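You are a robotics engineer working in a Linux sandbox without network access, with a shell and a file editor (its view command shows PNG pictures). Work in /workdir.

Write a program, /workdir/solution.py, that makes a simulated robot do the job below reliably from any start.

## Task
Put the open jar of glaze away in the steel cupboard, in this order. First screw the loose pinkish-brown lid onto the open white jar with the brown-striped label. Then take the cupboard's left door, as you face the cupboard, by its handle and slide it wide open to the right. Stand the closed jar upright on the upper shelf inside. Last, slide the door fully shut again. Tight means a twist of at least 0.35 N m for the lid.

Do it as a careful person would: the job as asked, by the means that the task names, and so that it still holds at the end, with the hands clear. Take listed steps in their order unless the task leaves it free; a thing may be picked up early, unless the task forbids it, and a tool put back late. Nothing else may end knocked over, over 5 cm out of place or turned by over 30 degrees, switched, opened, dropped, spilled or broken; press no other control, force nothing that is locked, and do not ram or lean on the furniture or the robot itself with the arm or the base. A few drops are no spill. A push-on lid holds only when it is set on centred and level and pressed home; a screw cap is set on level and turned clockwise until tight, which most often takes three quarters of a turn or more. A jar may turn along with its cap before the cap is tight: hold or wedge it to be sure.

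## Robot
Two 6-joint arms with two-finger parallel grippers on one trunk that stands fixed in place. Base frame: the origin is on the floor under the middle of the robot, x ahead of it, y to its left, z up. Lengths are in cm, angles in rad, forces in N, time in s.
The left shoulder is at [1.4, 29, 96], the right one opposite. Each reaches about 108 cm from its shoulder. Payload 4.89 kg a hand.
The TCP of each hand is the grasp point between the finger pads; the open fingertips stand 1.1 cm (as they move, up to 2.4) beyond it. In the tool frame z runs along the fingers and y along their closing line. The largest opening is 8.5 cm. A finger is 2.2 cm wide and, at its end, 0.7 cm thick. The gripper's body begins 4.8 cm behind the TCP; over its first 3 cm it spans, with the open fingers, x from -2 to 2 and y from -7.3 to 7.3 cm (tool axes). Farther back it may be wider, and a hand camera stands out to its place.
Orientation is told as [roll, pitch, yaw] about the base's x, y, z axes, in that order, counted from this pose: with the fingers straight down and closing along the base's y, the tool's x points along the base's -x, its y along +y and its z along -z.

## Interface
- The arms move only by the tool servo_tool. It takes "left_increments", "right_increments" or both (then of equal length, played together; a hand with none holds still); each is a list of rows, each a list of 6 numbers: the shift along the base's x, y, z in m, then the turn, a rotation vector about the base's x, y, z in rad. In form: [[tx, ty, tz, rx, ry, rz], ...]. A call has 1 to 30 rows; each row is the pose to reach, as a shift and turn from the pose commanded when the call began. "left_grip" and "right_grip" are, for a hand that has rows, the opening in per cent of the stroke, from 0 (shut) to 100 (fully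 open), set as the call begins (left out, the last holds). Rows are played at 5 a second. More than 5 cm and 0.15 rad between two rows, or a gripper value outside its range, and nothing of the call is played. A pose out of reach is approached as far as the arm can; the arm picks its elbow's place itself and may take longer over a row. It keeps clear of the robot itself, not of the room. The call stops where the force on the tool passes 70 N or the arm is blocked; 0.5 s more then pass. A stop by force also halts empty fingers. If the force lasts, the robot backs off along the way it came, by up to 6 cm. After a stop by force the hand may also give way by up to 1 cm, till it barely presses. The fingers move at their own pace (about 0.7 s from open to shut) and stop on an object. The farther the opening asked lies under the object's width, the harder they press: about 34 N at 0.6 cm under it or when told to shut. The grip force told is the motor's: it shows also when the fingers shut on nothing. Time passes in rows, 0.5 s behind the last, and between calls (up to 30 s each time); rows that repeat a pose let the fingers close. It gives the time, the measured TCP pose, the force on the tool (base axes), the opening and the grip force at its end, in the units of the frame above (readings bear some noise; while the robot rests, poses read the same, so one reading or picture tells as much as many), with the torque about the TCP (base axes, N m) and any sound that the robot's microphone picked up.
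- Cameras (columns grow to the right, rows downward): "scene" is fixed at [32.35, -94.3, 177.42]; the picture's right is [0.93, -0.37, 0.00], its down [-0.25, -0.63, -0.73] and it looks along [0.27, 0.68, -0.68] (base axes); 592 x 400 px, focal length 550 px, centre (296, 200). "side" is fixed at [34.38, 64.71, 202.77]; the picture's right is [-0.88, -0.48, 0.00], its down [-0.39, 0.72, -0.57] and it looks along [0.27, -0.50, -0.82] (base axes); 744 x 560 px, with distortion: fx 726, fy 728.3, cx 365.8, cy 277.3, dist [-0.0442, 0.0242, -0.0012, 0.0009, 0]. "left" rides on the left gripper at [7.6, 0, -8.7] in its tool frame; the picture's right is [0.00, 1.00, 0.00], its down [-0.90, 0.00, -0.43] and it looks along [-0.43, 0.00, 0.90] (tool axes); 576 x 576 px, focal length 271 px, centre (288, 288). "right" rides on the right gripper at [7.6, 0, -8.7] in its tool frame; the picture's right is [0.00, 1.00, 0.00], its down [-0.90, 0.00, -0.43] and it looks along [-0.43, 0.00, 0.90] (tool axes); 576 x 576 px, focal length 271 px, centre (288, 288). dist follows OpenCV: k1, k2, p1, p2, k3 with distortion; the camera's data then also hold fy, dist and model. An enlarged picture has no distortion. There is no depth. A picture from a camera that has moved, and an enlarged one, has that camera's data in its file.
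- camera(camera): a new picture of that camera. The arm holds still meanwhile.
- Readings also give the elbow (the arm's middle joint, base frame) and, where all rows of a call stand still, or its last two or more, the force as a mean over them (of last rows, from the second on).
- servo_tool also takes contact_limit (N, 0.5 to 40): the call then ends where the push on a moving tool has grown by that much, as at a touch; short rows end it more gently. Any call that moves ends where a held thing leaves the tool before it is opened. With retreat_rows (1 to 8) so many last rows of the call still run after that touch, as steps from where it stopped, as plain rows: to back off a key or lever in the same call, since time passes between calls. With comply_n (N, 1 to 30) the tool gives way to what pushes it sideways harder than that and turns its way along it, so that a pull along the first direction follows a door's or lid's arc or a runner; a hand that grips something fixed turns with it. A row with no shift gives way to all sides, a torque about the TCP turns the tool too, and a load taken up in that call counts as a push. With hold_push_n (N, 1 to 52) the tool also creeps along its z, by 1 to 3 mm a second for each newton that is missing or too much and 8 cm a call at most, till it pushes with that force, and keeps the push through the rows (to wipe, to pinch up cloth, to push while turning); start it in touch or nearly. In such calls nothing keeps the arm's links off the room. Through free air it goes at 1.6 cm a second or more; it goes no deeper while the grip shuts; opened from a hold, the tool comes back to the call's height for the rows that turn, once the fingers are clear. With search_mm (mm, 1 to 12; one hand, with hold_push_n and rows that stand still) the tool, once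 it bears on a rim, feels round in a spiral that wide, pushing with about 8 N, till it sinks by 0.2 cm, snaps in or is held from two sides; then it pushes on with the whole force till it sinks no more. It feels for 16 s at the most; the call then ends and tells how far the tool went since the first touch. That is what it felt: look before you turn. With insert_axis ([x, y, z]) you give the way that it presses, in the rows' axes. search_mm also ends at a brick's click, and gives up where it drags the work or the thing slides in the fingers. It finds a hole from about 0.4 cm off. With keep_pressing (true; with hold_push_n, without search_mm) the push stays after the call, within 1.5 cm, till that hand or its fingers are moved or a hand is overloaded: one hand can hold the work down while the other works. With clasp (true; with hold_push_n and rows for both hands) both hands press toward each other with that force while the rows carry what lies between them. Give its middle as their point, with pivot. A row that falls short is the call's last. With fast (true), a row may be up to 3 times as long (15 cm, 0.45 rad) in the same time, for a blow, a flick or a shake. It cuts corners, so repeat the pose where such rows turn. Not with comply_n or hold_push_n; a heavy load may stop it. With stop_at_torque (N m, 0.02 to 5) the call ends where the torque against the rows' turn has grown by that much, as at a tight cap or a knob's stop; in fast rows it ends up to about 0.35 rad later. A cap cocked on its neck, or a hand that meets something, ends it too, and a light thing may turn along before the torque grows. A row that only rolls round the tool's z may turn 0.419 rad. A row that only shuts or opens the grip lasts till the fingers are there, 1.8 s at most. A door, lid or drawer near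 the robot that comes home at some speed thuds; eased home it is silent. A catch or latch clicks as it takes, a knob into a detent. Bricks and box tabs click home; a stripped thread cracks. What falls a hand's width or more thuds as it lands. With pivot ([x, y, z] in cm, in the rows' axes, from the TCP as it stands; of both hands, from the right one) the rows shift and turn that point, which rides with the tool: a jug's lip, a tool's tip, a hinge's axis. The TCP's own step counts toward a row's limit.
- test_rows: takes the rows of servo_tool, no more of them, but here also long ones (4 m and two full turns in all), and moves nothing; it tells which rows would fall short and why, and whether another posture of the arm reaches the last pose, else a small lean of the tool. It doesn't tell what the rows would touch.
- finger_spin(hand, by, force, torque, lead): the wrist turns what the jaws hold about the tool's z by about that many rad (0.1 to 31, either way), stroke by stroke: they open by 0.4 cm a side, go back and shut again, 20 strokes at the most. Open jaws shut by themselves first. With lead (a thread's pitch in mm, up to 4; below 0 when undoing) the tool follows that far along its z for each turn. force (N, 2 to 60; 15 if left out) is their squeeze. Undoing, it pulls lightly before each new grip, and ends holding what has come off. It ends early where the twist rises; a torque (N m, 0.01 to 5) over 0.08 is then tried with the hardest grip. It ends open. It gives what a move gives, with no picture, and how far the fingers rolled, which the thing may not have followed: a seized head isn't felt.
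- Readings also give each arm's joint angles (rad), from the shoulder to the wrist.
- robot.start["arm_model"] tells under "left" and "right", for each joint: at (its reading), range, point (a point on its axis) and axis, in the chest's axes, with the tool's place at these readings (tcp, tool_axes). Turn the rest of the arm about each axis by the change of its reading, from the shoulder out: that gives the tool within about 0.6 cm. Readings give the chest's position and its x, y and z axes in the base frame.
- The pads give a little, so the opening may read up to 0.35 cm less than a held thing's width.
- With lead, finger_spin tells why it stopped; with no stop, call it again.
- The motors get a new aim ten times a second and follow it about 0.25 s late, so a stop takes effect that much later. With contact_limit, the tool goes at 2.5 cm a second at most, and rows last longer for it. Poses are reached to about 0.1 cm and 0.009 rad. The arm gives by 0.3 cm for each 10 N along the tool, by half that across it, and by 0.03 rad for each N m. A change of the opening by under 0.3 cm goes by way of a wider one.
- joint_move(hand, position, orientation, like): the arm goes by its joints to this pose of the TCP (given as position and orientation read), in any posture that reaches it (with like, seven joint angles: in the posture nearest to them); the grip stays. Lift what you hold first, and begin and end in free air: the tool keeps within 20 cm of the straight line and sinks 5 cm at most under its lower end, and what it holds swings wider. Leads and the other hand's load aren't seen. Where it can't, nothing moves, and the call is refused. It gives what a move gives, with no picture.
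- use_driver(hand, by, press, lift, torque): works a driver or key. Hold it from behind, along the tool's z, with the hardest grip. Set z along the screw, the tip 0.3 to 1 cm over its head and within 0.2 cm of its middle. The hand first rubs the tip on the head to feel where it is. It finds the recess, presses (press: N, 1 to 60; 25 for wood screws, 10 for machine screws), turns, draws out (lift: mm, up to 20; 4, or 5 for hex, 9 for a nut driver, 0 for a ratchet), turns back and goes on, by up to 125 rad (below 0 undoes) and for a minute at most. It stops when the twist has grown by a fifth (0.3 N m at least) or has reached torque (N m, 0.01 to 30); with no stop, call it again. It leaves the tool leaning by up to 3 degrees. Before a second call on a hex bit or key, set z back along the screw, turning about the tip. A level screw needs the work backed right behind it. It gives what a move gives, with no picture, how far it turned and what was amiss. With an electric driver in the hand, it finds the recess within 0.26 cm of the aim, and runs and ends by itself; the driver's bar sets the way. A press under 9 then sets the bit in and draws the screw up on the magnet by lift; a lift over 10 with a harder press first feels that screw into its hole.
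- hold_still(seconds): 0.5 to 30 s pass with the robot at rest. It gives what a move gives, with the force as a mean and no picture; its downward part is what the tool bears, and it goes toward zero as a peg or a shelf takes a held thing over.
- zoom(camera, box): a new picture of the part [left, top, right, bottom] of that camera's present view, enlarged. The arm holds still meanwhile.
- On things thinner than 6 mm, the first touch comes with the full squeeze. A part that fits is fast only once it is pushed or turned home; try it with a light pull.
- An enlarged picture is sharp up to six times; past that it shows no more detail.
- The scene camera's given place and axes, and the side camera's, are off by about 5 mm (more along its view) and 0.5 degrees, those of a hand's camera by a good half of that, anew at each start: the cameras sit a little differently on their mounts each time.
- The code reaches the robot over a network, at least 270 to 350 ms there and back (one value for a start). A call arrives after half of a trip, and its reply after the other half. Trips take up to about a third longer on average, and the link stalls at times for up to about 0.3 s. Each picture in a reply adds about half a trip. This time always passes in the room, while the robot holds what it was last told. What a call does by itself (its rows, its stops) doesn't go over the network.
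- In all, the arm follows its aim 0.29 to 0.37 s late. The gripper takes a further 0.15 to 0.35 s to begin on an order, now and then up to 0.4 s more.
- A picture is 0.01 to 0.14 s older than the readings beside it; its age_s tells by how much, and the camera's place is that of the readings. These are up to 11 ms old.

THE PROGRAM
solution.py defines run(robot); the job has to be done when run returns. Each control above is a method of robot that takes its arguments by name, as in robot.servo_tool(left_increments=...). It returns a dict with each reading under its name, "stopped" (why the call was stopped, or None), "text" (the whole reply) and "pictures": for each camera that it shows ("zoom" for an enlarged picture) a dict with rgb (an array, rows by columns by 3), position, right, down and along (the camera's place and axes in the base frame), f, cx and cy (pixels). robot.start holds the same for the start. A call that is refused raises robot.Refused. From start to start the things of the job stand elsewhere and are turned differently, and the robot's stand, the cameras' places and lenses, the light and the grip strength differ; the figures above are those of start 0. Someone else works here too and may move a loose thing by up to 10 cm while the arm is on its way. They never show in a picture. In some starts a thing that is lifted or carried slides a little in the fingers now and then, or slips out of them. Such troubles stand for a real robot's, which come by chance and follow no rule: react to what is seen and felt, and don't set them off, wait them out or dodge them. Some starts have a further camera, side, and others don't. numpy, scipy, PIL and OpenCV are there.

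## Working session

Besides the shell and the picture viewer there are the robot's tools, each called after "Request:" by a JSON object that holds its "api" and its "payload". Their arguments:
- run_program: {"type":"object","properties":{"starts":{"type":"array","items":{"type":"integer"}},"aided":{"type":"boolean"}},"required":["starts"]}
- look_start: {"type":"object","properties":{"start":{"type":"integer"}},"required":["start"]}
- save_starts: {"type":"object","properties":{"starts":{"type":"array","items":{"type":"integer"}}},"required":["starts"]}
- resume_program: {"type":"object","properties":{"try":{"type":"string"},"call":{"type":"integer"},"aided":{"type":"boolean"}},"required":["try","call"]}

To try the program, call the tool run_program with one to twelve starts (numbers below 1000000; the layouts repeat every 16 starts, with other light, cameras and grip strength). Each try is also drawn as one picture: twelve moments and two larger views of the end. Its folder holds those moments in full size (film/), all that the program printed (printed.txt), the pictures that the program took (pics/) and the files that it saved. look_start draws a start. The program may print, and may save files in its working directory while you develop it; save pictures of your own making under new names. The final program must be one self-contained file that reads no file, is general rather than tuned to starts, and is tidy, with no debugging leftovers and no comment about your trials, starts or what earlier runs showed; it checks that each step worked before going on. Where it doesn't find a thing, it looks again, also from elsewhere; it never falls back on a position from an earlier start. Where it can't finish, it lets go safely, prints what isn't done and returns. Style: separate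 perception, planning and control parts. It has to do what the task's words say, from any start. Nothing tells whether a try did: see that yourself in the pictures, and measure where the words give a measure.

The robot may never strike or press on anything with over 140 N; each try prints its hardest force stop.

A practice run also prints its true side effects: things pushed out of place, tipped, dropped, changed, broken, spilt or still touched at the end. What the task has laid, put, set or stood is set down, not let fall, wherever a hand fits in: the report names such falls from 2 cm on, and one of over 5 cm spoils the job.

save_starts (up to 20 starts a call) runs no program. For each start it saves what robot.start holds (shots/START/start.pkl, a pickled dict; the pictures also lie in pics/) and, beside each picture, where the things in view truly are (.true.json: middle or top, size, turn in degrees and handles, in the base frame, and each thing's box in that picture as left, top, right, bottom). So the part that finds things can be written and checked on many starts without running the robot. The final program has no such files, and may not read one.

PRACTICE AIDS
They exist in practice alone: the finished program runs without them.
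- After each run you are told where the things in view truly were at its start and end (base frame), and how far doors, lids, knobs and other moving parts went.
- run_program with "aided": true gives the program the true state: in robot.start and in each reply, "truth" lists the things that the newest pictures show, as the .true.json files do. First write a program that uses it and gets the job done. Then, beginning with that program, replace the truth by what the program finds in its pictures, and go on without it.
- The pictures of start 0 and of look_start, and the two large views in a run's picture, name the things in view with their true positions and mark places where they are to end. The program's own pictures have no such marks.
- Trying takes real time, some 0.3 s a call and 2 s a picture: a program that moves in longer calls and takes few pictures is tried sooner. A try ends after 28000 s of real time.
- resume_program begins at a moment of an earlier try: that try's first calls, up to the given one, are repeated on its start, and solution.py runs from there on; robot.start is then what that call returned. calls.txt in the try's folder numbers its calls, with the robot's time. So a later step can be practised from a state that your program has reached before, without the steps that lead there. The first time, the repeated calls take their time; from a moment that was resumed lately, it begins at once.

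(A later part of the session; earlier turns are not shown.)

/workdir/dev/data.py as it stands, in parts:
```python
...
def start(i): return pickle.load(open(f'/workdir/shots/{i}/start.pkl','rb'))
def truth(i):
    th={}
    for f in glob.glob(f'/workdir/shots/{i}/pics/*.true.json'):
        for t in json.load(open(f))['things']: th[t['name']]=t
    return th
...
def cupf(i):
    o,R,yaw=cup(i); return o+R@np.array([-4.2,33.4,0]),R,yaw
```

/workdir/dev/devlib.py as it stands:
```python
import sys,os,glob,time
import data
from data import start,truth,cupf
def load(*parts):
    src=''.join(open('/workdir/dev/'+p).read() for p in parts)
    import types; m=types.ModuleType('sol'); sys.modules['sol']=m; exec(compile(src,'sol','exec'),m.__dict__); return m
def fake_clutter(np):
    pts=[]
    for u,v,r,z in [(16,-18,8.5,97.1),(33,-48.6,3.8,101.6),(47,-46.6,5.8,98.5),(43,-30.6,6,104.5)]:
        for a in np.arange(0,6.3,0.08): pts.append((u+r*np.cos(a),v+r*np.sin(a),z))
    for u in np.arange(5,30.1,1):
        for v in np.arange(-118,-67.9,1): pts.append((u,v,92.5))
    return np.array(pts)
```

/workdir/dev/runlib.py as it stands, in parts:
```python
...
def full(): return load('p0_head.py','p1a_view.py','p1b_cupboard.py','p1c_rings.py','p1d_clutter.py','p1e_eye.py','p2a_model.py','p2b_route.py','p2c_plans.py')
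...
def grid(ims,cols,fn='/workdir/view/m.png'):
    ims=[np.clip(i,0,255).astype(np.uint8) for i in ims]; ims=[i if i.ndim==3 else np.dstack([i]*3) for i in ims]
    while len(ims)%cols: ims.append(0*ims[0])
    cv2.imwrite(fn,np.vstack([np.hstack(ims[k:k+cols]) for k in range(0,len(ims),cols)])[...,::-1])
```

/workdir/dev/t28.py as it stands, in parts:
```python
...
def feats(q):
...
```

```bash
cd /workdir/dev && cat p9_debug.py x_tight.py t17.py show.py runlib.py logs.py twists.py; ls ../runs
```

```text
# ---- development logging
import pickle, traceback, time as _time
LOG=[]
_call=Body.call
def _logged(self,control,**a):
    who='/'.join(f.name for f in traceback.extract_stack()[:-1] if f.name not in ('run','attempt','<module>','_logged','call','play','glide','picture','shot','view','_run','main','_run_code','_run_module_as_main','<lambda>'))
    t=_time.time(); r=_call(self,control,**a); n=JOB.hand.name if JOB.hand else 'right'; R=self.readings
    e=dict(n=len(LOG)+1,control=control,who=who,time=R['time'],opts={k:v for k,v in a.items() if 'incre' not in k},rows=len(a.get(n+'_increments',())),stopped=r.get('stopped'),
           P=R[n+'_position'],O=R[n+'_orientation'],F=R[n+'_wrist_force'],T=R[n+'_wrist_torque'],w=R[n+'_width'],g=R[n+'_gripper_force'],q=R[n+'_joint angles'],truth=r.get('truth'),
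           notes=[l for l in r.get('text','').split('\n') if l and not l.startswith(('left','right','chest','time','stopped'))],pics=list(r.get('pictures',{})),real=_time.time()-t)
    if JOB.room:
        e['things']={k:(v.height,v.foot) for k,v in JOB.room.things.items()}; e['cup']=(JOB.room.cupboard.point,JOB.room.cupboard.axes); e['door']=JOB.room.door
        e['load']=JOB.load and (JOB.load.thing.name,JOB.load.thing.height,JOB.load.thing.foot,JOB.load.grip.point,JOB.load.grip.axes)
    if control=='camera' and JOB.eye:
        p=dict(r['pictures'][a['camera']]); p['rgb']=cv2.imencode('.png',np.asarray(p['rgb']))[1]; e['pic']=p; e['eye']=(JOB.eye.mount,JOB.eye.tool_axes)
    LOG.append(e); return r
Body.call=_logged
if EXTRA_LOOKS:
    _carry=Job.carry
    def _c(self,poses,step):
        self.eye.shot()
        for p in poses:
            _carry(self,[p],step); self.eye.shot()
    Job.carry=_c
def run(robot):
    global JOB
    JOB=Job(robot)
    try: JOB.run()
    finally: pickle.dump((robot.start.get('truth'),JOB.hand and JOB.hand.name,LOG),open('log.pkl','wb'))
def _measure(self,again):
    h=self.hand; o=[x for x in self.hands if x is not h][0]
    def tr(tag):
        t=self.body.call('camera',camera=h.name)['truth']; j=[x for x in t if x['name']=='glaze jar'][0]; l=[x for x in t if x['name']=='lid' and abs(x['centre'][0]-j['centre'][0])<2][0]
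        return f"{tag} rel {(l['yaw']-j['yaw'])%360} jar {j['yaw']}"
    self.look_at(self.jar); print(tr('after press'))
    J=self.jar.foot; room=replace(self.room,parked=h.arm.balls(h.joints,8.5))
    for hd in (-0.5,-0.7,-0.3,-0.9):
        G=Pose(J+5*UP,tool_axes(hd,0.35,math.pi)).backed(0.3); q=o.arm.solve([G.backed(14),G.backed(7),G])
        if q is not None: break
    print(hd,room.without(self.jar).clearance(o.arm,q))
    top=Pose(self.jar.top+0.9*UP,tool_axes(hd,math.pi/2)); q2=h.arm.solve([top.backed(5)])
    if q2 is None or abs(q2[0,5])>2.2: top=Pose(top.point,tool_axes(hd+0.9,math.pi/2)); q2=h.arm.solve([top.backed(5)])
    h.follow([h.joints,q2[0]]); h.set_opening(7.85)
    room=replace(self.room,parked=h.arm.balls(h.joints,8.5))
    o.follow(Router(room,o.arm,o.joints,q[0],8.5).corners()); print('touch',o.feel([G])); o.set_opening(0); print(o.opening)
    self.look_at(self.jar); top=Pose(self.jar.top+0.9*UP,top.axes)
    print('touch',h.feel([top.backed(3),top])); h.set_opening(0); print(h.opening,h.pose.point,h.force,h.torque,tr('held'))
    y0=h.pose.heading
    for k in range(14):
        h.servo([[0,0,0,0,0,-0.0125]]*1+[[0,0,0,0,0,-0.0125]]*3)
        print(round(math.degrees(math.remainder(y0-h.pose.heading,math.tau)),1),h.torque[2],o.torque[2],h.force[2],tr(''))
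    raise SystemExit
Job.open_door=_measure
from logs import *
m=load('p0_head.py','p1a_view.py','p1c_rings.py','p2a_model.py','p2b_route.py','p2c_plans.py')
PTS={i%16:pickle.load(open(f'/tmp/pts{i}.pkl','rb')) for i in (16,19,20,27,28,29,33,34,38,46,47,56)}
def setup(i):
    s=start(i); o,R,yaw=cupf(i); cb=m.Pose(o,R); jar=m.OPEN_JAR.at(m.at_height(truth(i)['glaze jar']['centre'],90)); lid=m.LID.at(cb.outer([17,-57,90]))
    P=PTS.get(i); 
    if P is None: P=fake_clutter(np)
    P=P[(np.linalg.norm(P[:,:2]-cb.inner(jar.foot)[:2],axis=1)>5.8)&(np.linalg.norm(P[:,:2]-cb.inner(lid.foot)[:2],axis=1)>4.7)]
    w='left' if i==2 else 'right'; arm=m.Arm(w,s); oth=m.Arm('right' if i==2 else 'left',s)
    return arm,m.Room(cb,m.Clutter(P,max(17,cb.inner(jar.foot)[0])+14),{'jar':jar,'lid':lid},parked=oth.balls(m.REST,8.5)),jar,lid
def story(arm,room,jar,lid):
    cb=room.cupboard; out=[]; P=lambda: m.Planner(arm,room)
    def d(p):
        if p is None: return 'NONE'
        g=p.grip; return f'{p.score:.1f}(h{math.remainder(g.heading-cb.heading,math.tau):.1f} p{math.asin(min(1,-g.axes[2,2])):.2f})'
    def dest(p,t): return t.at(t.foot+p.way_on[-1].point-p.grip.point)
    pass
    if not P().handy(jar):
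        p=P().staging(jar); out.append('fetchJ '+d(p))
        if p: jar=dest(p,jar); room=room.having(jar); out.append(str(cb.inner(jar.foot)[:2].round()))
    p=P().lid_pick(lid,jar); out.append('lid '+d(p))
    if p: out.append('set '+d(P().lid_setting(m.Load(lid,p.grip),jar)))
    room=room.without(lid); out.append('screw '+d(P().screwing(m.COVERED_JAR.at(jar.foot)))); out.append('door '+d(P().sliding(44)))
    p=P().shelving(m.CLOSED_JAR.at(jar.foot)); out.append('shelf '+d(p)+(f' h{p.way_on[-1].heading-cb.heading:.2f} v{cb.inner(p.way_on[-1].point)[1]:.0f}' if p else ''))
    return ' '.join(out)
if __name__=='__main__':
  for i in range(16):
    arm,room,jar,lid=setup(i); cb=room.cupboard; t=time.time()
    print(i,cb.inner(jar.foot)[:2].round(),story(arm,room,jar,lid),f'{time.time()-t:.1f}s')
import sys,pickle,glob,numpy as np
def loadlog(d):
    return pickle.load(open(glob.glob(f'/workdir/runs/{d}*/log.pkl')[0] if '/' not in d else d+'/log.pkl','rb'))
def line(e):
    tr=' '.join(f"{t['name'][:9]}{t['centre']}y{t.get('yaw')}t{t.get('tilt')}" if 'door' not in t['name'] else f"door{t['now']}" for t in e['truth'] or [] if t['name'] in('lid','glaze jar') or 'left glaze' in t['name'])
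    who='/'.join(e['who'].split('/')[-4:])
    if e['control']=='camera': return f"{e['n']} cam {who} {tr} | "+' '.join(f"{k}{np.round(v[1],2)}" for k,v in e.get('things',{}).items())
    return f"{e['n']} {e['time']} {who} r{e['rows']} {e['opts'] or ''} P{e['P']} F{e['F']} T{e['T']} w{e['w']} {(e['stopped'] or '')[:110]} {[n[:90] for n in e['notes'] if not n.startswith('truth')] or ''}"
if __name__=='__main__':
    t0,w,L=loadlog(sys.argv[1]); a,b=(int(sys.argv[2]),int(sys.argv[3])) if len(sys.argv)>3 else (0,9999)
    for e in L:
        if a<=e['n']<=b: print(line(e))
from devlib import *
import numpy as np,pickle,cv2,math
from show import loadlog
from scipy.spatial.transform import Rotation
def full(): return load('p0_head.py','p1a_view.py','p1b_cupboard.py','p1c_rings.py','p1d_clutter.py','p1e_eye.py','p2a_model.py','p2b_route.py','p2c_plans.py')
def shots(m,d):
    t0,w,L=loadlog(d); eye=[e['eye'] for e in L if 'eye' in e][-1]
    for e in L:
        if 'pic' in e:
            p=dict(e['pic']); p['rgb']=cv2.imdecode(p['rgb'],1); tool=m.Pose(np.array(e['P']),m.View(p).frame.axes@eye[1])
            v=m.View(p,tool.outer(eye[0])); v.tool=tool; v.e=e; v.n=e['n']; v.who=e['who']
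            tr=e['truth'] or []; v.jar=next((t for t in tr if t['name']=='glaze jar'),None)
            kw=[t for t in tr if t['name']=='lid' and not (abs(t['centre'][2]-100.9)<0.05 and m.Pose(*e['cup']).inner(t['centre'])[0]>29 and (v.jar is None or np.linalg.norm(np.subtract(t['centre'],v.jar['centre'])[:2])>3))]
            v.lid=kw[0] if kw else None
            yield v
def grid(ims,cols,fn='/workdir/view/m.png'):
    ims=[np.clip(i,0,255).astype(np.uint8) for i in ims]; ims=[i if i.ndim==3 else np.dstack([i]*3) for i in ims]
    while len(ims)%cols: ims.append(0*ims[0])
    cv2.imwrite(fn,np.vstack([np.hstack(ims[k:k+cols]) for k in range(0,len(ims),cols)])[...,::-1])
from devlib import *
import numpy as np,pickle,cv2,math
def logs():
    for f in sorted(glob.glob('/workdir/runs/010_*/log.pkl')):
        s,w,log=pickle.load(open(f,'rb')); yield int(f.split('start')[1].split('/')[0]),s,w,log
def mount(m,s,w):
    from scipy.spatial.transform import Rotation
    T=m.Pose(np.array(s[w+'_position']),Rotation.from_euler('xyz',s[w+'_orientation']).as_matrix()@m.FINGERS_DOWN)
    F=m.View(s['pictures'][w]).frame
    return m.Pose(F.inner(T.point),F.axes.T@T.axes)
def tool_of(m,view,mt): return m.Pose(view.frame.outer(mt.point),view.frame.axes@mt.axes)
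NOM=np.array([0,3.178,11.081])
def views(m,s,w,log):
    mt=m.Pose(NOM,mount(m,s,w).axes); offs=[]
    for tag,p,P,A,op,tr in log[:4]:
        v=m.View(p); offs.append(m.camera_offset(v,tool_of(m,v,mt)))
    off=np.median(offs,0); out=[]
    for tag,p,P,A,op,tr in log:
        T=tool_of(m,m.View(p),mt); v=m.View(p,p['position']+T.axes@off); v.tag=tag; v.tool=T; v.truth=tr; out.append(v)
    return out
def cached(m,extra=0):
    import os
    fn='/tmp/offs.pkl'; C=pickle.load(open(fn,'rb')) if os.path.exists(fn) else {}
    for i,s,w,log in logs():
        mt=m.Pose(NOM,mount(m,s,w).axes)
        if i not in C:
            C[i]=np.median([m.camera_offset(m.View(l[1]),tool_of(m,m.View(l[1]),mt)) for l in log[:4]],0); pickle.dump(C,open(fn,'wb'))
        out=[]
        for tag,p,P,A,op,tr in log:
            T=tool_of(m,m.View(p),mt); v=m.View(p,p['position']+T.axes@(C[i]+extra)+P-T.point); T=m.Pose(P,T.axes); v.opening=op; v.tag=tag; v.tool=T; v.truth=tr; out.append(v)
        o,R,yaw=cupf(i); cb=m.Pose(o,R); jar=np.array(truth(i%16)['glaze jar']['centre']); lid=cb.outer([17,-57,90])
        for v in out:
            for t in v.truth:
                if t['name']=='lid' and t['centre'][2]<92: lid=np.array(t['centre'])
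        yield i,s,out,cb,m.at_height(jar,90),m.at_height(lid,90)
from show import *
import os
for d in sorted(sum([glob.glob(f'/workdir/runs/{p}*') for p in sys.argv[1:]],[])):
    if not os.path.exists(d+'/log.pkl'): continue
    t0,w,L=loadlog(d); print(d.split('/')[-1],'grip',max(e['g'] for e in L)); o=[]
    for e in L:
        who=e['who']
        if 'screw_lid_down/grip' in who: z=e['P'][2]
        if 'screw_lid_down/twist' in who: print('   stroke',e['n'],'sank',round(z-e['P'][2],2),(e['stopped'] or '')[:18],'g',e['g'])
        if 'tighten_lid/feel' in who: o=[f"   touch {e['P'][2]}"]
        if 'tighten_lid/press' in who: o.append(f"p{e['F'][2]:.0f}/w{e['w']}")
        if 'tighten_lid/twist' in who: o.append(f"T{e['T'][2]}/F{e['F'][2]:.0f}/w{e['w']}")
        if who.endswith('tighten_lid/servo') and o: print(' '.join(o)); o=[]
        if e['control']=='camera' and 'look_at' in who and e['truth']:
            j=[t for t in e['truth'] if t['name']=='glaze jar']; l=[t for t in e['truth'] if t['name']=='lid' and j and np.linalg.norm(np.subtract(t['centre'],j[0]['centre'])[:2])<1]
            if l:
                rel=(l[0]['yaw']-j[0]['yaw'])%360
                if 'screw_lid' in who or 'tighten' in who or '/approach/' in who: print('      ',e['n'],who.split('/')[-2],'jar',j[0]['yaw'],'rel',rel,'z',l[0]['centre'][2])
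002_start2
003_start0
004_start5
005_start5
006_start5
007_start5
008_start5
009_start2
009_start7
010_start16
010_start19
010_start20
010_start27
010_start28
010_start29
010_start33
010_start34
010_start38
010_start46
010_start47
010_start56
011_start5
012_start5
013_start5
014_start5
015_start0
015_start2
015_start5
016_start1
016_start10
016_start11
016_start12
016_start13
016_start14
016_start15
016_start3
016_start4
016_start6
016_start8
016_start9
017_start12
018_start12
```

View /workdir/start0/pics/000_side.png

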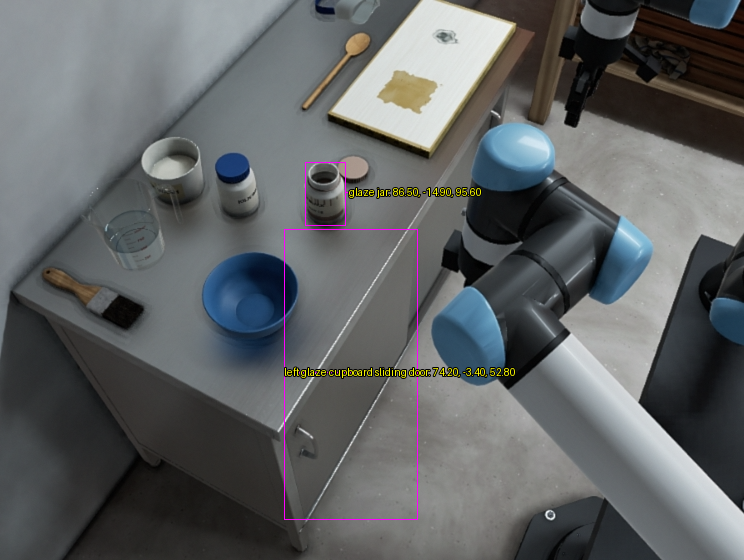

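```bash
cd /workdir/dev && python3 t17.py; cat ../runs/014_start5/printed.txt | head -40; ls ../runs/016_start8
```

```text
0 [ 16. -45.] fetchJ 2.8(h-0.3 p0.45) [ 10. -48.] lid 2.6(h1.3 p1.32) set 3.0(h1.3 p1.32) screw 3.0(h-0.5 p1.57) door 1.2(h-3.1 p0.50) shelf 2.6(h-0.3 p0.45) h-0.15 v-30 1.1s
1 [  5. -51.] lid 1.9(h0.3 p1.32) set 3.0(h0.3 p1.32) screw 2.7(h-0.5 p1.57) door 1.1(h-3.1 p0.65) shelf 1.6(h-0.3 p0.45) h-0.30 v-35 0.8s
2 [ 23. -37.] lid 3.0(h-0.8 p1.57) set 3.0(h-0.8 p1.57) screw 3.0(h-0.6 p1.57) door 1.1(h-3.1 p0.95) shelf -2.9(h-0.4 p0.45) h-0.60 v-25 1.0s
3 [ 19. -47.] fetchJ 2.4(h-0.5 p0.45) [  6. -51.] lid 1.1(h1.0 p0.87) set 3.0(h1.0 p0.87) screw 2.6(h-0.7 p1.57) door 1.2(h-3.1 p0.50) shelf 2.0(h-0.5 p0.45) h-0.15 v-30 1.3s
4 [  6. -43.] lid 2.6(h0.3 p1.32) set 2.9(h0.6 p1.32) screw 3.0(h-0.5 p1.57) door 1.2(h-3.1 p0.50) shelf 2.4(h-0.3 p0.45) h-0.15 v-30 0.9s
5 [  4. -46.] lid 2.6(h0.5 p1.32) set 3.0(h0.5 p1.32) screw 3.0(h-0.3 p1.57) door 1.2(h-3.1 p0.50) shelf 2.7(h-0.1 p0.45) h-0.15 v-30 1.0s
6 [  8. -33.] lid 2.6(h0.3 p1.32) set 2.9(h-0.0 p1.32) screw 2.8(h0.0 p1.57) door 1.2(h-3.1 p0.50) shelf 1.6(h-0.1 p0.45) h-0.15 v-30 1.0s
7 [ 28. -51.] fetchJ NONE lid 3.0(h1.3 p1.57) set 1.8(h0.4 p1.57) screw NONE door 0.5(h-3.1 p0.95) shelf NONE 11.7s
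8 [ 11. -43.] fetchJ 2.8(h-0.3 p0.35) [  6. -48.] lid 2.6(h0.8 p1.32) set 3.0(h0.8 p1.32) screw 3.0(h-0.5 p1.57) door 1.2(h-3.1 p0.50) shelf 2.4(h-0.3 p0.45) h-0.15 v-30 1.1s
9 [ 15. -38.] fetchJ 2.9(h-0.1 p0.45) [  8. -39.] lid 2.6(h0.5 p1.32) set 3.0(h0.5 p1.32) screw 3.0(h0.0 p1.57) door 1.2(h-3.1 p0.50) shelf 2.8(h-0.1 p0.45) h-0.15 v-30 1.2s
10 [  8. -40.] lid 2.6(h0.5 p1.32) set 3.0(h0.5 p1.32) screw 3.0(h0.0 p1.57) door 1.2(h-3.1 p0.50) shelf 2.8(h-0.1 p0.45) h-0.15 v-30 1.1s
11 [  5. -59.] fetchJ NONE lid 1.7(h2.4 p1.57) set 3.0(h2.4 p1.57) screw 3.0(h-0.7 p1.57) door 1.2(h-3.1 p0.65) shelf NONE 9.0s
12 [ 34. -30.] fetchJ NONE lid 2.6(h0.3 p1.32) set 2.0(h0.6 p1.32) screw NONE door 0.5(h-3.1 p0.95) shelf NONE 12.9s
13 [  3. -55.] lid 2.6(h0.5 p1.32) set 3.0(h0.5 p1.32) screw 3.0(h-0.5 p1.57) door 1.1(h-3.1 p0.80) shelf 2.0(h-0.3 p0.45) h-0.15 v-30 0.9s
14 [ 26. -39.] fetchJ 2.4(h-0.5 p0.45) [ 18. -42.] lid 3.0(h0.3 p1.57) set 2.9(h0.6 p1.57) screw 3.0(h-0.5 p1.57) door 1.1(h-3.1 p0.80) shelf 2.7(h-0.3 p0.45) h-0.15 v-25 1.8s
15 [  5. -33.] lid 2.6(h0.3 p1.32) set 2.9(h-0.0 p1.32) screw 2.8(h0.0 p1.57) door 1.2(h-3.1 p0.50) shelf 2.8(h-0.1 p0.45) h-0.15 v-30 0.9s
after press rel 291.0 jar -24.0
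-0.5 [9.24073208 7.0433576  2.65258936]
touch False
7.53
touch False
6.48 [ 73.6  -16.17 102.68] [-0.4 -2.5  2.9] [-0.02  0.03  0.03] held rel 291.0 jar -23.0
0.4 0.08 -0.09 1.7  rel 292.0 jar -24.0
0.8 0.31 -0.24 1.8  rel 291.0 jar -24.0
1.1 0.45 -0.46 2.0  rel 291.0 jar -24.0
1.6 0.57 -0.53 3.6  rel 291.0 jar -25.0
2.6 0.64 -0.58 3.0  rel 291.0 jar -25.0
3.1 0.62 -0.55 3.6  rel 290.0 jar -25.0
4.1 0.56 -0.57 3.9  rel 290.0 jar -25.0
4.6 0.6 -0.61 2.5  rel 289.0 jar -25.0
5.4 0.64 -0.62 3.7  rel 289.0 jar -25.0
5.9 0.62 -0.57 2.6  rel 289.0 jar -25.0
7.0 0.58 -0.59 3.0  rel 288.0 jar -25.0
7.1 0.57 -0.53 2.9  rel 288.0 jar -25.0
7.1 0.56 -0.52 3.5  rel 288.0 jar -25.0
7.2 0.53 -0.46 2.6  rel 288.0 jar -25.0
calls.txt
film
film.png
log.pkl
pics
printed.txt
solution.py
```

```bash
cd /workdir/dev && cat x_probe.py; cat t30.py; python3 - <<'E'
import pickle
D=pickle.load(open('/workdir/runs/018_start12/probe.pkl','rb'))
print(type(D),len(D)); print(D[0])
E
python3 - <<'E'
from logs import *
for i in range(16):
    o,R,yaw=cupf(i); j=np.array(truth(i)['glaze jar']['centre']); print(i,o.round(1),round(yaw,2),j,((j-o)@R)[:2].round(), start(i)['chest position'])
E
```

```text
def run(robot):
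    global JOB
    JOB=job=Job(robot); job.find_cupboard(False); h=job.hand; arm=h.arm
    job.travel(job.planner.survey(-45.0))
    q0=h.joints; P0=h.pose; rng=np.random.default_rng(1); out=[]
    far=Room(floor_pose(500,0,0),Clutter(),parked=job.room.parked)
    t0=_time.time()
    while len(out)<700 and _time.time()-t0<900:
        q=np.array([rng.uniform(-0.6,1.5),rng.uniform(-0.4,1.4),rng.uniform(0.8,2.7),rng.uniform(0.5,4.6),rng.uniform(0.5,3.0),rng.uniform(-3,3)])
        if not arm.allows(q): continue
        line=np.linspace(q0,q,31)[1:]
        if not arm.allows(line): continue
        c,r=arm.balls(line,8.5)
        own=np.minimum(ball_gap(c[:,WRIST_BALLS],r[WRIST_BALLS],c[:,UPPER_BALLS],r[UPPER_BALLS]),ball_gap(c[:,HAND_BALLS],r[HAND_BALLS],c[:,FOREARM_BALLS],r[FOREARM_BALLS]))
        stand=(box_distance(c,(-13,-57,73),(17,57,80))-r).min(1)
        if min(own.min(),stand.min())>2.5 and rng.random()>0.02: continue
        rows=[[*(p.point-P0.point)/100,*turn_between(P0.axes,p.axes)] for p in arm.poses(line)]
        try: text=robot.test_rows(**{h.name+'_increments':np.array(rows).tolist()})['text']
        except robot.Refused as e: text='refused '+str(e)
        out.append((line,text))
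    pickle.dump((dict((k,v) for k,v in robot.start.items() if k!='pictures'),job.room.parked,out),open('probe.pkl','wb'))
    for l,t in out[:8]: print(t[:500])
from t28 import *
bad=[]
for line,t in out:
    k=re.search(r'\(row (\d+): ([^;]*); short by ([\d.]+) cm and ([\d.]+)',t)
    if k and ('body' in k[2] or 'other' in k[2]) and float(k[4])<0.5 and int(k[1])>1: bad.append((line[int(k[1])-1],float(k[3]),k[2]))
room=m.Room(m.floor_pose(500,0,0),m.Clutter(),parked=parked)
m.Room.distance=lambda self,p,l=0: 99+0*p[...,0]
rows=[]
for q,s,w in bad:
    if arm.allows(q):
        g=room.clearance(arm,q[None])[0]; F=feats(q[None]); srt=sorted(F,key=lambda n:F[n][0])[:3]
        rows.append((g,q,s,w,' '.join(f'{n}:{F[n][0]:.1f}' for n in srt)))
print(len(rows))
for g,q,s,w,f in sorted(rows,key=lambda r:-r[0])[:25]: print(round(g,1),q.round(2),s,w[-10:],f)
okq=np.array([q for q in ok if arm.allows(q)]); print(np.percentile(room.clearance(arm,okq),[0.1,1,3,10,30]))
<class 'tuple'> 3
{'stopped': None, 'text': 'time: 0.0\nleft_position: [54.15, 14.51, 116.86]\nleft_orientation: [0.0, 0.0, 0.0]\nleft_wrist_force: [0.0, 0.7, 0.0]\nleft_wrist_torque: [0.0, 0.04, -0.01]\nleft_width: 8.5\nleft_gripper_force: 0.1\nleft_joint angles: [0.274, 0.11, 0.0, 1.389, 1.499, 1.571, 0.274]\nleft_elbow: [10.32, 40.09, 138.15]\nright_position: [47.63, -29.54, 115.51]\nright_orientation: [0.0, 0.0, 0.0]\nright_wrist_force: [1.2, 0.7, 0.0]\nright_wrist_torque: [0.01, -0.01, 0.02]\nright_width: 8.53\nright_gripper_force: 0.1\nright_joint angles: [-0.023, -0.185, 0.0, 1.707, 1.522, 1.571, -0.023]\nright_elbow: [-1.51, -40.92, 137.85]\nchest position: [0.0, -0.01, 96.0]\nchest axes: [[1.0, 0.0, 0.0], [0.0, 1.0, 0.0], [0.0, 0.0, 1.0]]', 'time': 0.0, 'left_position': [54.15, 14.51, 116.86], 'left_orientation':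 [0.0, 0.0, 0.0], 'left_wrist_force': [0.0, 0.7, 0.0], 'left_wrist_torque': [0.0, 0.04, -0.01], 'left_width': 8.5, 'left_gripper_force': 0.1, 'left_joint angles': [0.274, 0.11, 0.0, 1.389, 1.499, 1.571, 0.274], 'left_elbow': [10.32, 40.09, 138.15], 'right_position': [47.63, -29.54, 115.51], 'right_orientation': [0.0, 0.0, 0.0], 'right_wrist_force': [1.2, 0.7, 0.0], 'right_wrist_torque': [0.01, -0.01, 0.02], 'right_width': 8.53, 'right_gripper_force': 0.1, 'right_joint angles': [-0.023, -0.185, 0.0, 1.707, 1.522, 1.571, -0.023], 'right_elbow': [-1.51, -40.92, 137.85], 'chest position': [0.0, -0.01, 96.0], 'chest axes': [[1.0, 0.0, 0.0], [0.0, 1.0, 0.0], [0.0, 0.0, 1.0]], 'truth': [{'name': 'glaze jar', 'centre': [89.1, -5.1, 95.6], 'size': [7.6, 7.6, 11.3], 'yaw': 88.0, 'tilt': 0, 'foot_top_z': [90.0, 101.3]}, {'name': 'left glaze cupboard sliding door', 'centre': [59.2, -8.4, 52.8], 'handles': [[54.4, 16.0, 63.0]], 'moves': 'slides', 'axis': [0.0, -1.0, 0.0], 'now': 0.0, 'shut_open': [0.0, 44.0]}, {'name': 'rinsing bowl', 'centre': [71.0, 7.0, 93.6], 'size': [17.0, 16.6, 7.1], 'yaw': -180.0, 'tilt': 0, 'foot_top_z': [90.0, 97.1]}, {'name': 'lid', 'centre': [72.0, -32.0, 90.7], 'size': [6.5, 6.4, 1.5], 'yaw': -180.0, 'tilt': 0, 'foot_top_z': [90.0, 91.5]}], 'arm_model': {'left': {'at': [0.27454, 0.11048, 0.0, 1.38876, 1.49959, 1.57062, 0.27471], 'range': [[-2.96706, 2.96706], [-1.65806, 1.95477], [0.0, 0.0], [0.03491, 2.86234], [-1.15192, 4.76475], [-2.96706, 2.96706], [-3.05433, 3.05433]], 'point': [[6.0, 42.0, 0.0], [2.26, 28.72, 0.0], [2.26, 28.72, 0.0], [10.32, 40.05, 42.24], [47.96, 29.45, 45.04], [44.52, 17.23, 45.04], [54.14, 14.51, 35.05]], 'axis': [[0.0, 0.0, -1.0], [0.2712, 0.9625, 0.0], [0.0, 0.0, 0.0], [0.2712, 0.9625, 0.0], [-0.2712, -0.9625, 0.0], [0.9625, -0.2712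, 0.0004], [-0.0003, 0.0003, 1.0]], 'slides': [False, False, False, False, False, False, False], 'tcp': [54.15, 14.51, 20.84], 'tool_axes': [[-1.0, -0.0002, -0.0003], [-0.0002, 1.0, -0.0003], [0.0003, -0.0003, -1.0]]}, 'right': {'at': [-0.02286, -0.18483, 0.0, 1.70641, 1.52175, 1.57062, -0.02269], 'range': [[-2.96706, 2.96706], [-1.65806, 1.95477], [0.0, 0.0], [0.03491, 2.86234], [-1.15192, 4.76475], [-2.96706, 2.96706], [-3.05433, 3.05433]], 'point': [[6.0, -42.0, 0.0], [6.32, -28.2, 0.0], [6.32, -28.2, 0.0], [-1.79, -41.12, 41.78], [37.35, -42.02, 43.7], [37.64, -29.32, 43.7], [47.64, -29.55, 33.71]], 'axis': [[0.0, 0.0, 1.0], [0.0228, 0.9997, 0.0], [0.0, 0.0, 0.0], [0.0228, 0.9997, 0.0], [-0.0228, -0.9997, 0.0], [-0.9997, 0.0228, -0.0002], [0.0002, 0.0001, -1.0]], 'slides': [False, False, False, False, False, False, False], 'tcp': [47.64, -29.54, 19.5], 'tool_axes': [[-1.0, 0.0002, -0.0002], [0.0002, 1.0, 0.0001], [0.0002, 0.0001, -1.0]]}}}
0 [70. 30.  0.] 0.0 [ 86.5 -14.9  95.6] [ 16. -45.] [-0.01, 0.02, 96.01]
1 [80. 25.  0.] 0.0 [ 84.9 -26.4  95.6] [  5. -51.] [0.0, 0.02, 95.99]
2 [21.2 98.9  0. ] 0.79 [63.7 88.6 95.6] [ 23. -37.] [-0.0, -0.02, 96.0]
3 [80. 20.  0.] 0.0 [ 99.  -26.6  95.6] [ 19. -47.] [0.0, -0.0, 96.01]
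4 [75. 25.  0.] 0.0 [ 80.6 -18.3  95.6] [  6. -43.] [0.01, -0.0, 96.0]
5 [70. 30.  0.] 0.0 [ 74.  -16.   95.6] [  4. -46.] [0.01, 0.01, 96.01]
6 [70. 25.  0.] 0.0 [78.  -8.1 95.6] [  8. -33.] [0.0, 0.02, 95.99]
7 [55. 25.  0.] 0.0 [ 82.9 -25.8  95.6] [ 28. -51.] [-0.0, -0.0, 95.99]
8 [75. 25.  0.] 0.0 [ 85.6 -17.9  95.6] [ 11. -43.] [0.01, 0.0, 95.99]
9 [70. 25.  0.] 0.0 [ 85.  -13.3  95.6] [ 15. -38.] [-0.01, -0.01, 96.0]
10 [70. 25.  0.] 0.0 [ 78.  -14.6  95.6] [  8. -40.] [0.0, -0.0, 96.01]
11 [60. 30.  0.] 0.0 [ 65.1 -29.4  95.6] [  5. -59.] [0.01, -0.0, 95.99]
12 [55. 25.  0.] 0.0 [89.1 -5.1 95.6] [ 34. -30.] [0.0, -0.01, 96.0]
13 [75. 30.  0.] 0.0 [ 78.  -24.6  95.6] [  3. -55.] [-0.0, -0.0, 96.0]
14 [60. 20.  0.] 0.0 [ 85.8 -19.3  95.6] [ 26. -39.] [0.01, 0.01, 95.98]
15 [75. 20.  0.] 0.0 [ 80.4 -12.8  95.6] [  5. -33.] [-0.01, -0.0, 96.0]
```

```bash
cd /workdir/dev && cat t28.py; python3 - <<'E'
import pickle,re,collections
s,parked,out=pickle.load(open('/workdir/runs/018_start12/probe.pkl','rb'))
c=collections.Counter()
for l,t in out:
    k=re.search(r'\(row (\d+): ([^;]*);',t); c[k[2] if k else t[:60]]+=1
print(c)
seen=set()
for l,t in out:
    k=re.search(r'\(row (\d+): ([^;]*);',t); key=k[2] if k else ''
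    if key not in seen: seen.add(key); print(t[:700]); print()
E
python3 t30.py
```

```text
from runlib import *
import re
m=full()
st,parked,out=pickle.load(open('/workdir/runs/018_start12/probe.pkl','rb')); arm=m.Arm('right',st)
def feats(q):
    c,r=arm.balls(q,8.5); F={}
    G={'upper':slice(0,11),'fore':slice(11,21),'w1':slice(21,26),'w2':slice(26,30),'w3':slice(30,35),'body':slice(35,36),'cam':slice(36,38),'plug':slice(38,39),'fing':slice(39,None)}
    for a in ('w1','w2','w3','body','cam','plug','fing'):
        for b in ('upper','fore'):
            if b=='fore' and a in('w1','w2'): continue
            F[a+'-'+b]=m.ball_gap(c[:,G[a]],r[G[a]],c[:,G[b]],r[G[b]])
    for a in ('cam','plug','fing'): F[a+'-w1']=m.ball_gap(c[:,G[a]],r[G[a]],c[:,G['w1']],r[G['w1']])
    F['stand']=(m.box_distance(c,(-13,-57,73),(17,57,80))-r).min(1)
    F['post']=(np.minimum(m.post_distance(c,(0,0,0),8,80),m.post_distance(c,(-8,0,0),4,150))-r).min(1)
    F['base']=(m.post_distance(c[:,21:],arm.base-16*m.UP,7,24)-r[21:]).min(1)
    F['parked']=m.ball_gap(c,r,*parked)
    return F
ok=[];bad=[];why={}
for line,t in out:
    k=re.search(r'\(row (\d+): ([^;]*);',t)
    if not k:
        if 'every' in t: ok+=list(line)
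        else: print(t)
        continue
    n=int(k[1])-1; why[k[2]]=why.get(k[2],0)+1; ok+=list(line[:max(n-2,0)])
    if 'body' in k[2]: bad.append(line[n])
if __name__=='__main__':
  print(why,len(ok),len(bad)); Fo,Fb=feats(np.array(ok)),feats(np.array(bad))
  names=list(Fo); B=np.array([Fb[n] for n in names]); w=B.argmin(0)
  for i,n in enumerate(names): print(f'{n:12s} ok low',np.sort(Fo[n])[[0,3,10,30]].round(1),'bad',(w==i).sum(),np.percentile(B[i,w==i],[5,50,75,90,97,100]).round(1) if (w==i).any() else '')
Counter({"the arm would meet the robot's body": 489, 'every row is in reach': 130, 'the arm would meet the other arm': 66, 'joint 6 at its end (1 is at the shoulder)': 10, "the arm can't take that pose from this posture": 4, 'joint 3 at its end (1 is at the shoulder)': 1})
right hand would fall short: row 23, 25, 26, 27, 28, 29, 30 (row 23: the arm would meet the robot's body; short by 0.9 cm and 3.875 rad; no clear posture reaches the last pose from here)

every row is in reach

right hand would fall short: row 22, 23, 24, 25, 26, 27, 28, 29, 30 (row 22: the arm would meet the other arm; short by 1.4 cm and 1.885 rad; no clear posture reaches the last pose from here)

right hand would fall short: row 24 (row 24: the arm can't take that pose from this posture; short by 2.2 cm and 5.847 rad; another posture of the arm reaches the last pose)

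right hand would fall short: row 27, 28, 29, 30 (row 27: joint 6 at its end (1 is at the shoulder); short by 0.5 cm and 0.75 rad; no clear posture reaches the last pose from here; it does with the tool turned by [-0.175, -0.14, 0.14] rad about the base axes)

right hand would fall short: row 26 (row 26: joint 3 at its end (1 is at the shoulder); short by 0.9 cm and 3.543 rad; another posture of the arm reaches the last pose)

408
8.7 [ 0.89  0.97  1.02  1.26  0.59 -1.96] 3.3  other arm w3-fore:6.0 stand:9.2 plug-w1:9.6
7.3 [ 0.45 -0.18  2.39  1.28  1.62 -1.27] 2.8 bot's body stand:7.3 w3-fore:7.5 base:7.6
6.8 [-0.41 -0.35  2.37  0.86  1.17  2.03] 0.9 bot's body fing-upper:6.8 w3-fore:6.9 plug-upper:7.6
6.6 [-0.42  0.13  2.33  1.13  1.33  0.98] 1.0 bot's body fing-upper:6.6 w3-fore:7.2 cam-w1:9.1
6.6 [ 0.9  -0.    2.27  0.97  1.39  0.03] 1.2 bot's body fing-upper:6.6 w3-fore:7.3 cam-w1:7.5
6.5 [ 0.57 -0.02  2.4   1.08  1.19 -0.66] 0.9 bot's body cam-upper:6.5 w3-fore:6.9 cam-w1:8.3
6.4 [-0.34  0.    2.34  1.16  1.67  1.83] 1.6 bot's body fing-upper:6.4 base:6.5 w3-fore:7.4
6.4 [ 0.35 -0.09  2.4   1.27  1.35 -1.31] 0.3 bot's body stand:6.4 w3-fore:7.2 fing-upper:8.3
6.2 [1.01 0.91 1.08 2.28 0.89 2.32] 4.2  other arm w3-fore:6.4 parked:8.2 plug-w1:8.8
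6.2 [ 0.58 -0.09  2.39  1.34  1.51  0.88] 0.7 bot's body stand:6.2 base:7.1 w3-fore:7.5
5.7 [ 0.3   0.5   2.25  0.84  1.4  -0.61] 1.5 bot's body fing-upper:5.7 stand:6.6 w3-fore:7.3
5.6 [1.09 0.78 1.81 3.45 1.73 2.04] 3.6  other arm post:6.1 stand:6.1 w3-fore:7.1
5.6 [ 0.97  1.02  1.41  3.47  0.64 -1.56] 4.7  other arm w3-fore:5.3 stand:6.9 parked:7.6
5.0 [ 0.95 -0.09  2.34  1.18  1.6   0.83] 0.8 bot's body base:5.0 w3-fore:7.5 fing-upper:8.6
4.9 [0.48 0.15 2.32 1.07 1.67 1.58] 2.2 bot's body fing-upper:4.9 base:5.5 stand:6.7
4.9 [-0.25 -0.1   2.23  0.83  1.43  2.35] 0.4 bot's body fing-upper:4.9 w3-fore:7.4 base:8.2
4.7 [1.06 0.99 1.29 3.13 1.07 2.07] 1.4  other arm parked:6.7 w3-fore:6.7 stand:7.5
4.5 [ 1.09  1.01  1.44  2.71  1.69 -0.52] 0.4  other arm stand:4.5 post:6.7 cam-w1:7.2
4.5 [0.95 0.36 2.28 1.03 1.55 1.39] 1.2 bot's body fing-upper:4.5 stand:4.7 w3-fore:7.5
4.5 [-0.36 -0.28  2.32  1.01  1.61 -0.56] 2.2 bot's body base:4.5 fing-upper:5.2 w3-fore:7.5
4.4 [ 1.09  1.    1.22  1.94  2.11 -1.37] 0.5  other arm cam-w1:5.0 cam-fore:5.1 w3-fore:6.1
4.4 [ 0.99  0.89  1.51  3.27  0.84 -1.66] 4.0  other arm w3-fore:6.0 parked:6.4 stand:8.5
4.2 [1.26 0.43 2.24 0.82 1.74 0.82] 1.3 bot's body post:4.2 base:4.7 stand:5.2
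4.1 [ 0.96  0.21  2.46  0.84  0.93 -2.36] 0.9 bot's body fing-upper:4.1 w3-fore:6.5 body-upper:7.9
4.0 [1.12 1.04 1.36 2.72 1.8  1.27] 3.6  other arm stand:4.0 post:6.0 parked:6.6
[ 0.39399376  2.53174263  4.58755598  9.17041418 14.48690964]
```

```bash
cd /workdir/dev && cat > t31.py <<'E'
from t28 import *
B=[]
for line,t in out:
    k=re.search(r'\(row (\d+): ([^;]*); short by ([\d.]+) cm and ([\d.]+)',t)
    if k and 'body' in k[2] and float(k[4])<0.5 and int(k[1])>1: B.append(line[int(k[1])-1])
B=np.array(B); O=np.array(ok)
def pic(ix,iy,rx,ry,selB,selO):
    im=np.full((450,600,3),255,np.uint8)
    f=lambda q:(int((q[ix]-rx[0])/(rx[1]-rx[0])*600),int(450-(q[iy]-ry[0])/(ry[1]-ry[0])*450))
    for g in np.arange(np.ceil(ry[0]*5)/5,ry[1],0.2): y=int(450-(g-ry[0])/(ry[1]-ry[0])*450); cv2.line(im,(0,y),(600,y),(220,220,220)); cv2.putText(im,f'{g:.1f}',(0,y),0,0.4,(0,0,0))
    for g in np.arange(np.ceil(rx[0]*2)/2,rx[1],0.5): x=int((g-rx[0])/(rx[1]-rx[0])*600); cv2.line(im,(x,0),(x,450),(220,220,220)); cv2.putText(im,f'{g:.1f}',(x,445),0,0.4,(0,0,0))
    for q in O[selO]: cv2.circle(im,f(q),1,(0,160,0),-1)
    for q in B[selB]: cv2.circle(im,f(q),3,(255,0,0),-1)
    return im
Fb=feats(B); Fo=feats(O); fb=(Fb['stand']>3)&(Fb['base']>4)&(Fb['post']>4)
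grid([pic(3,4,(0.3,4.8),(1.6,3.0),fb,O[:,4]>1.6),pic(5,4,(-3.1,3.1),(1.6,3.0),fb,O[:,4]>1.6),pic(3,2,(0.3,4.8),(1.2,2.8),fb&(B[:,4]<2.38),O[:,4]<2.38),pic(4,2,(0.3,3),(1.2,2.8),fb&(B[:,4]<2.38),O[:,4]<2.38)],2)
E
python3 t31.py
```

```text
(no output)
```

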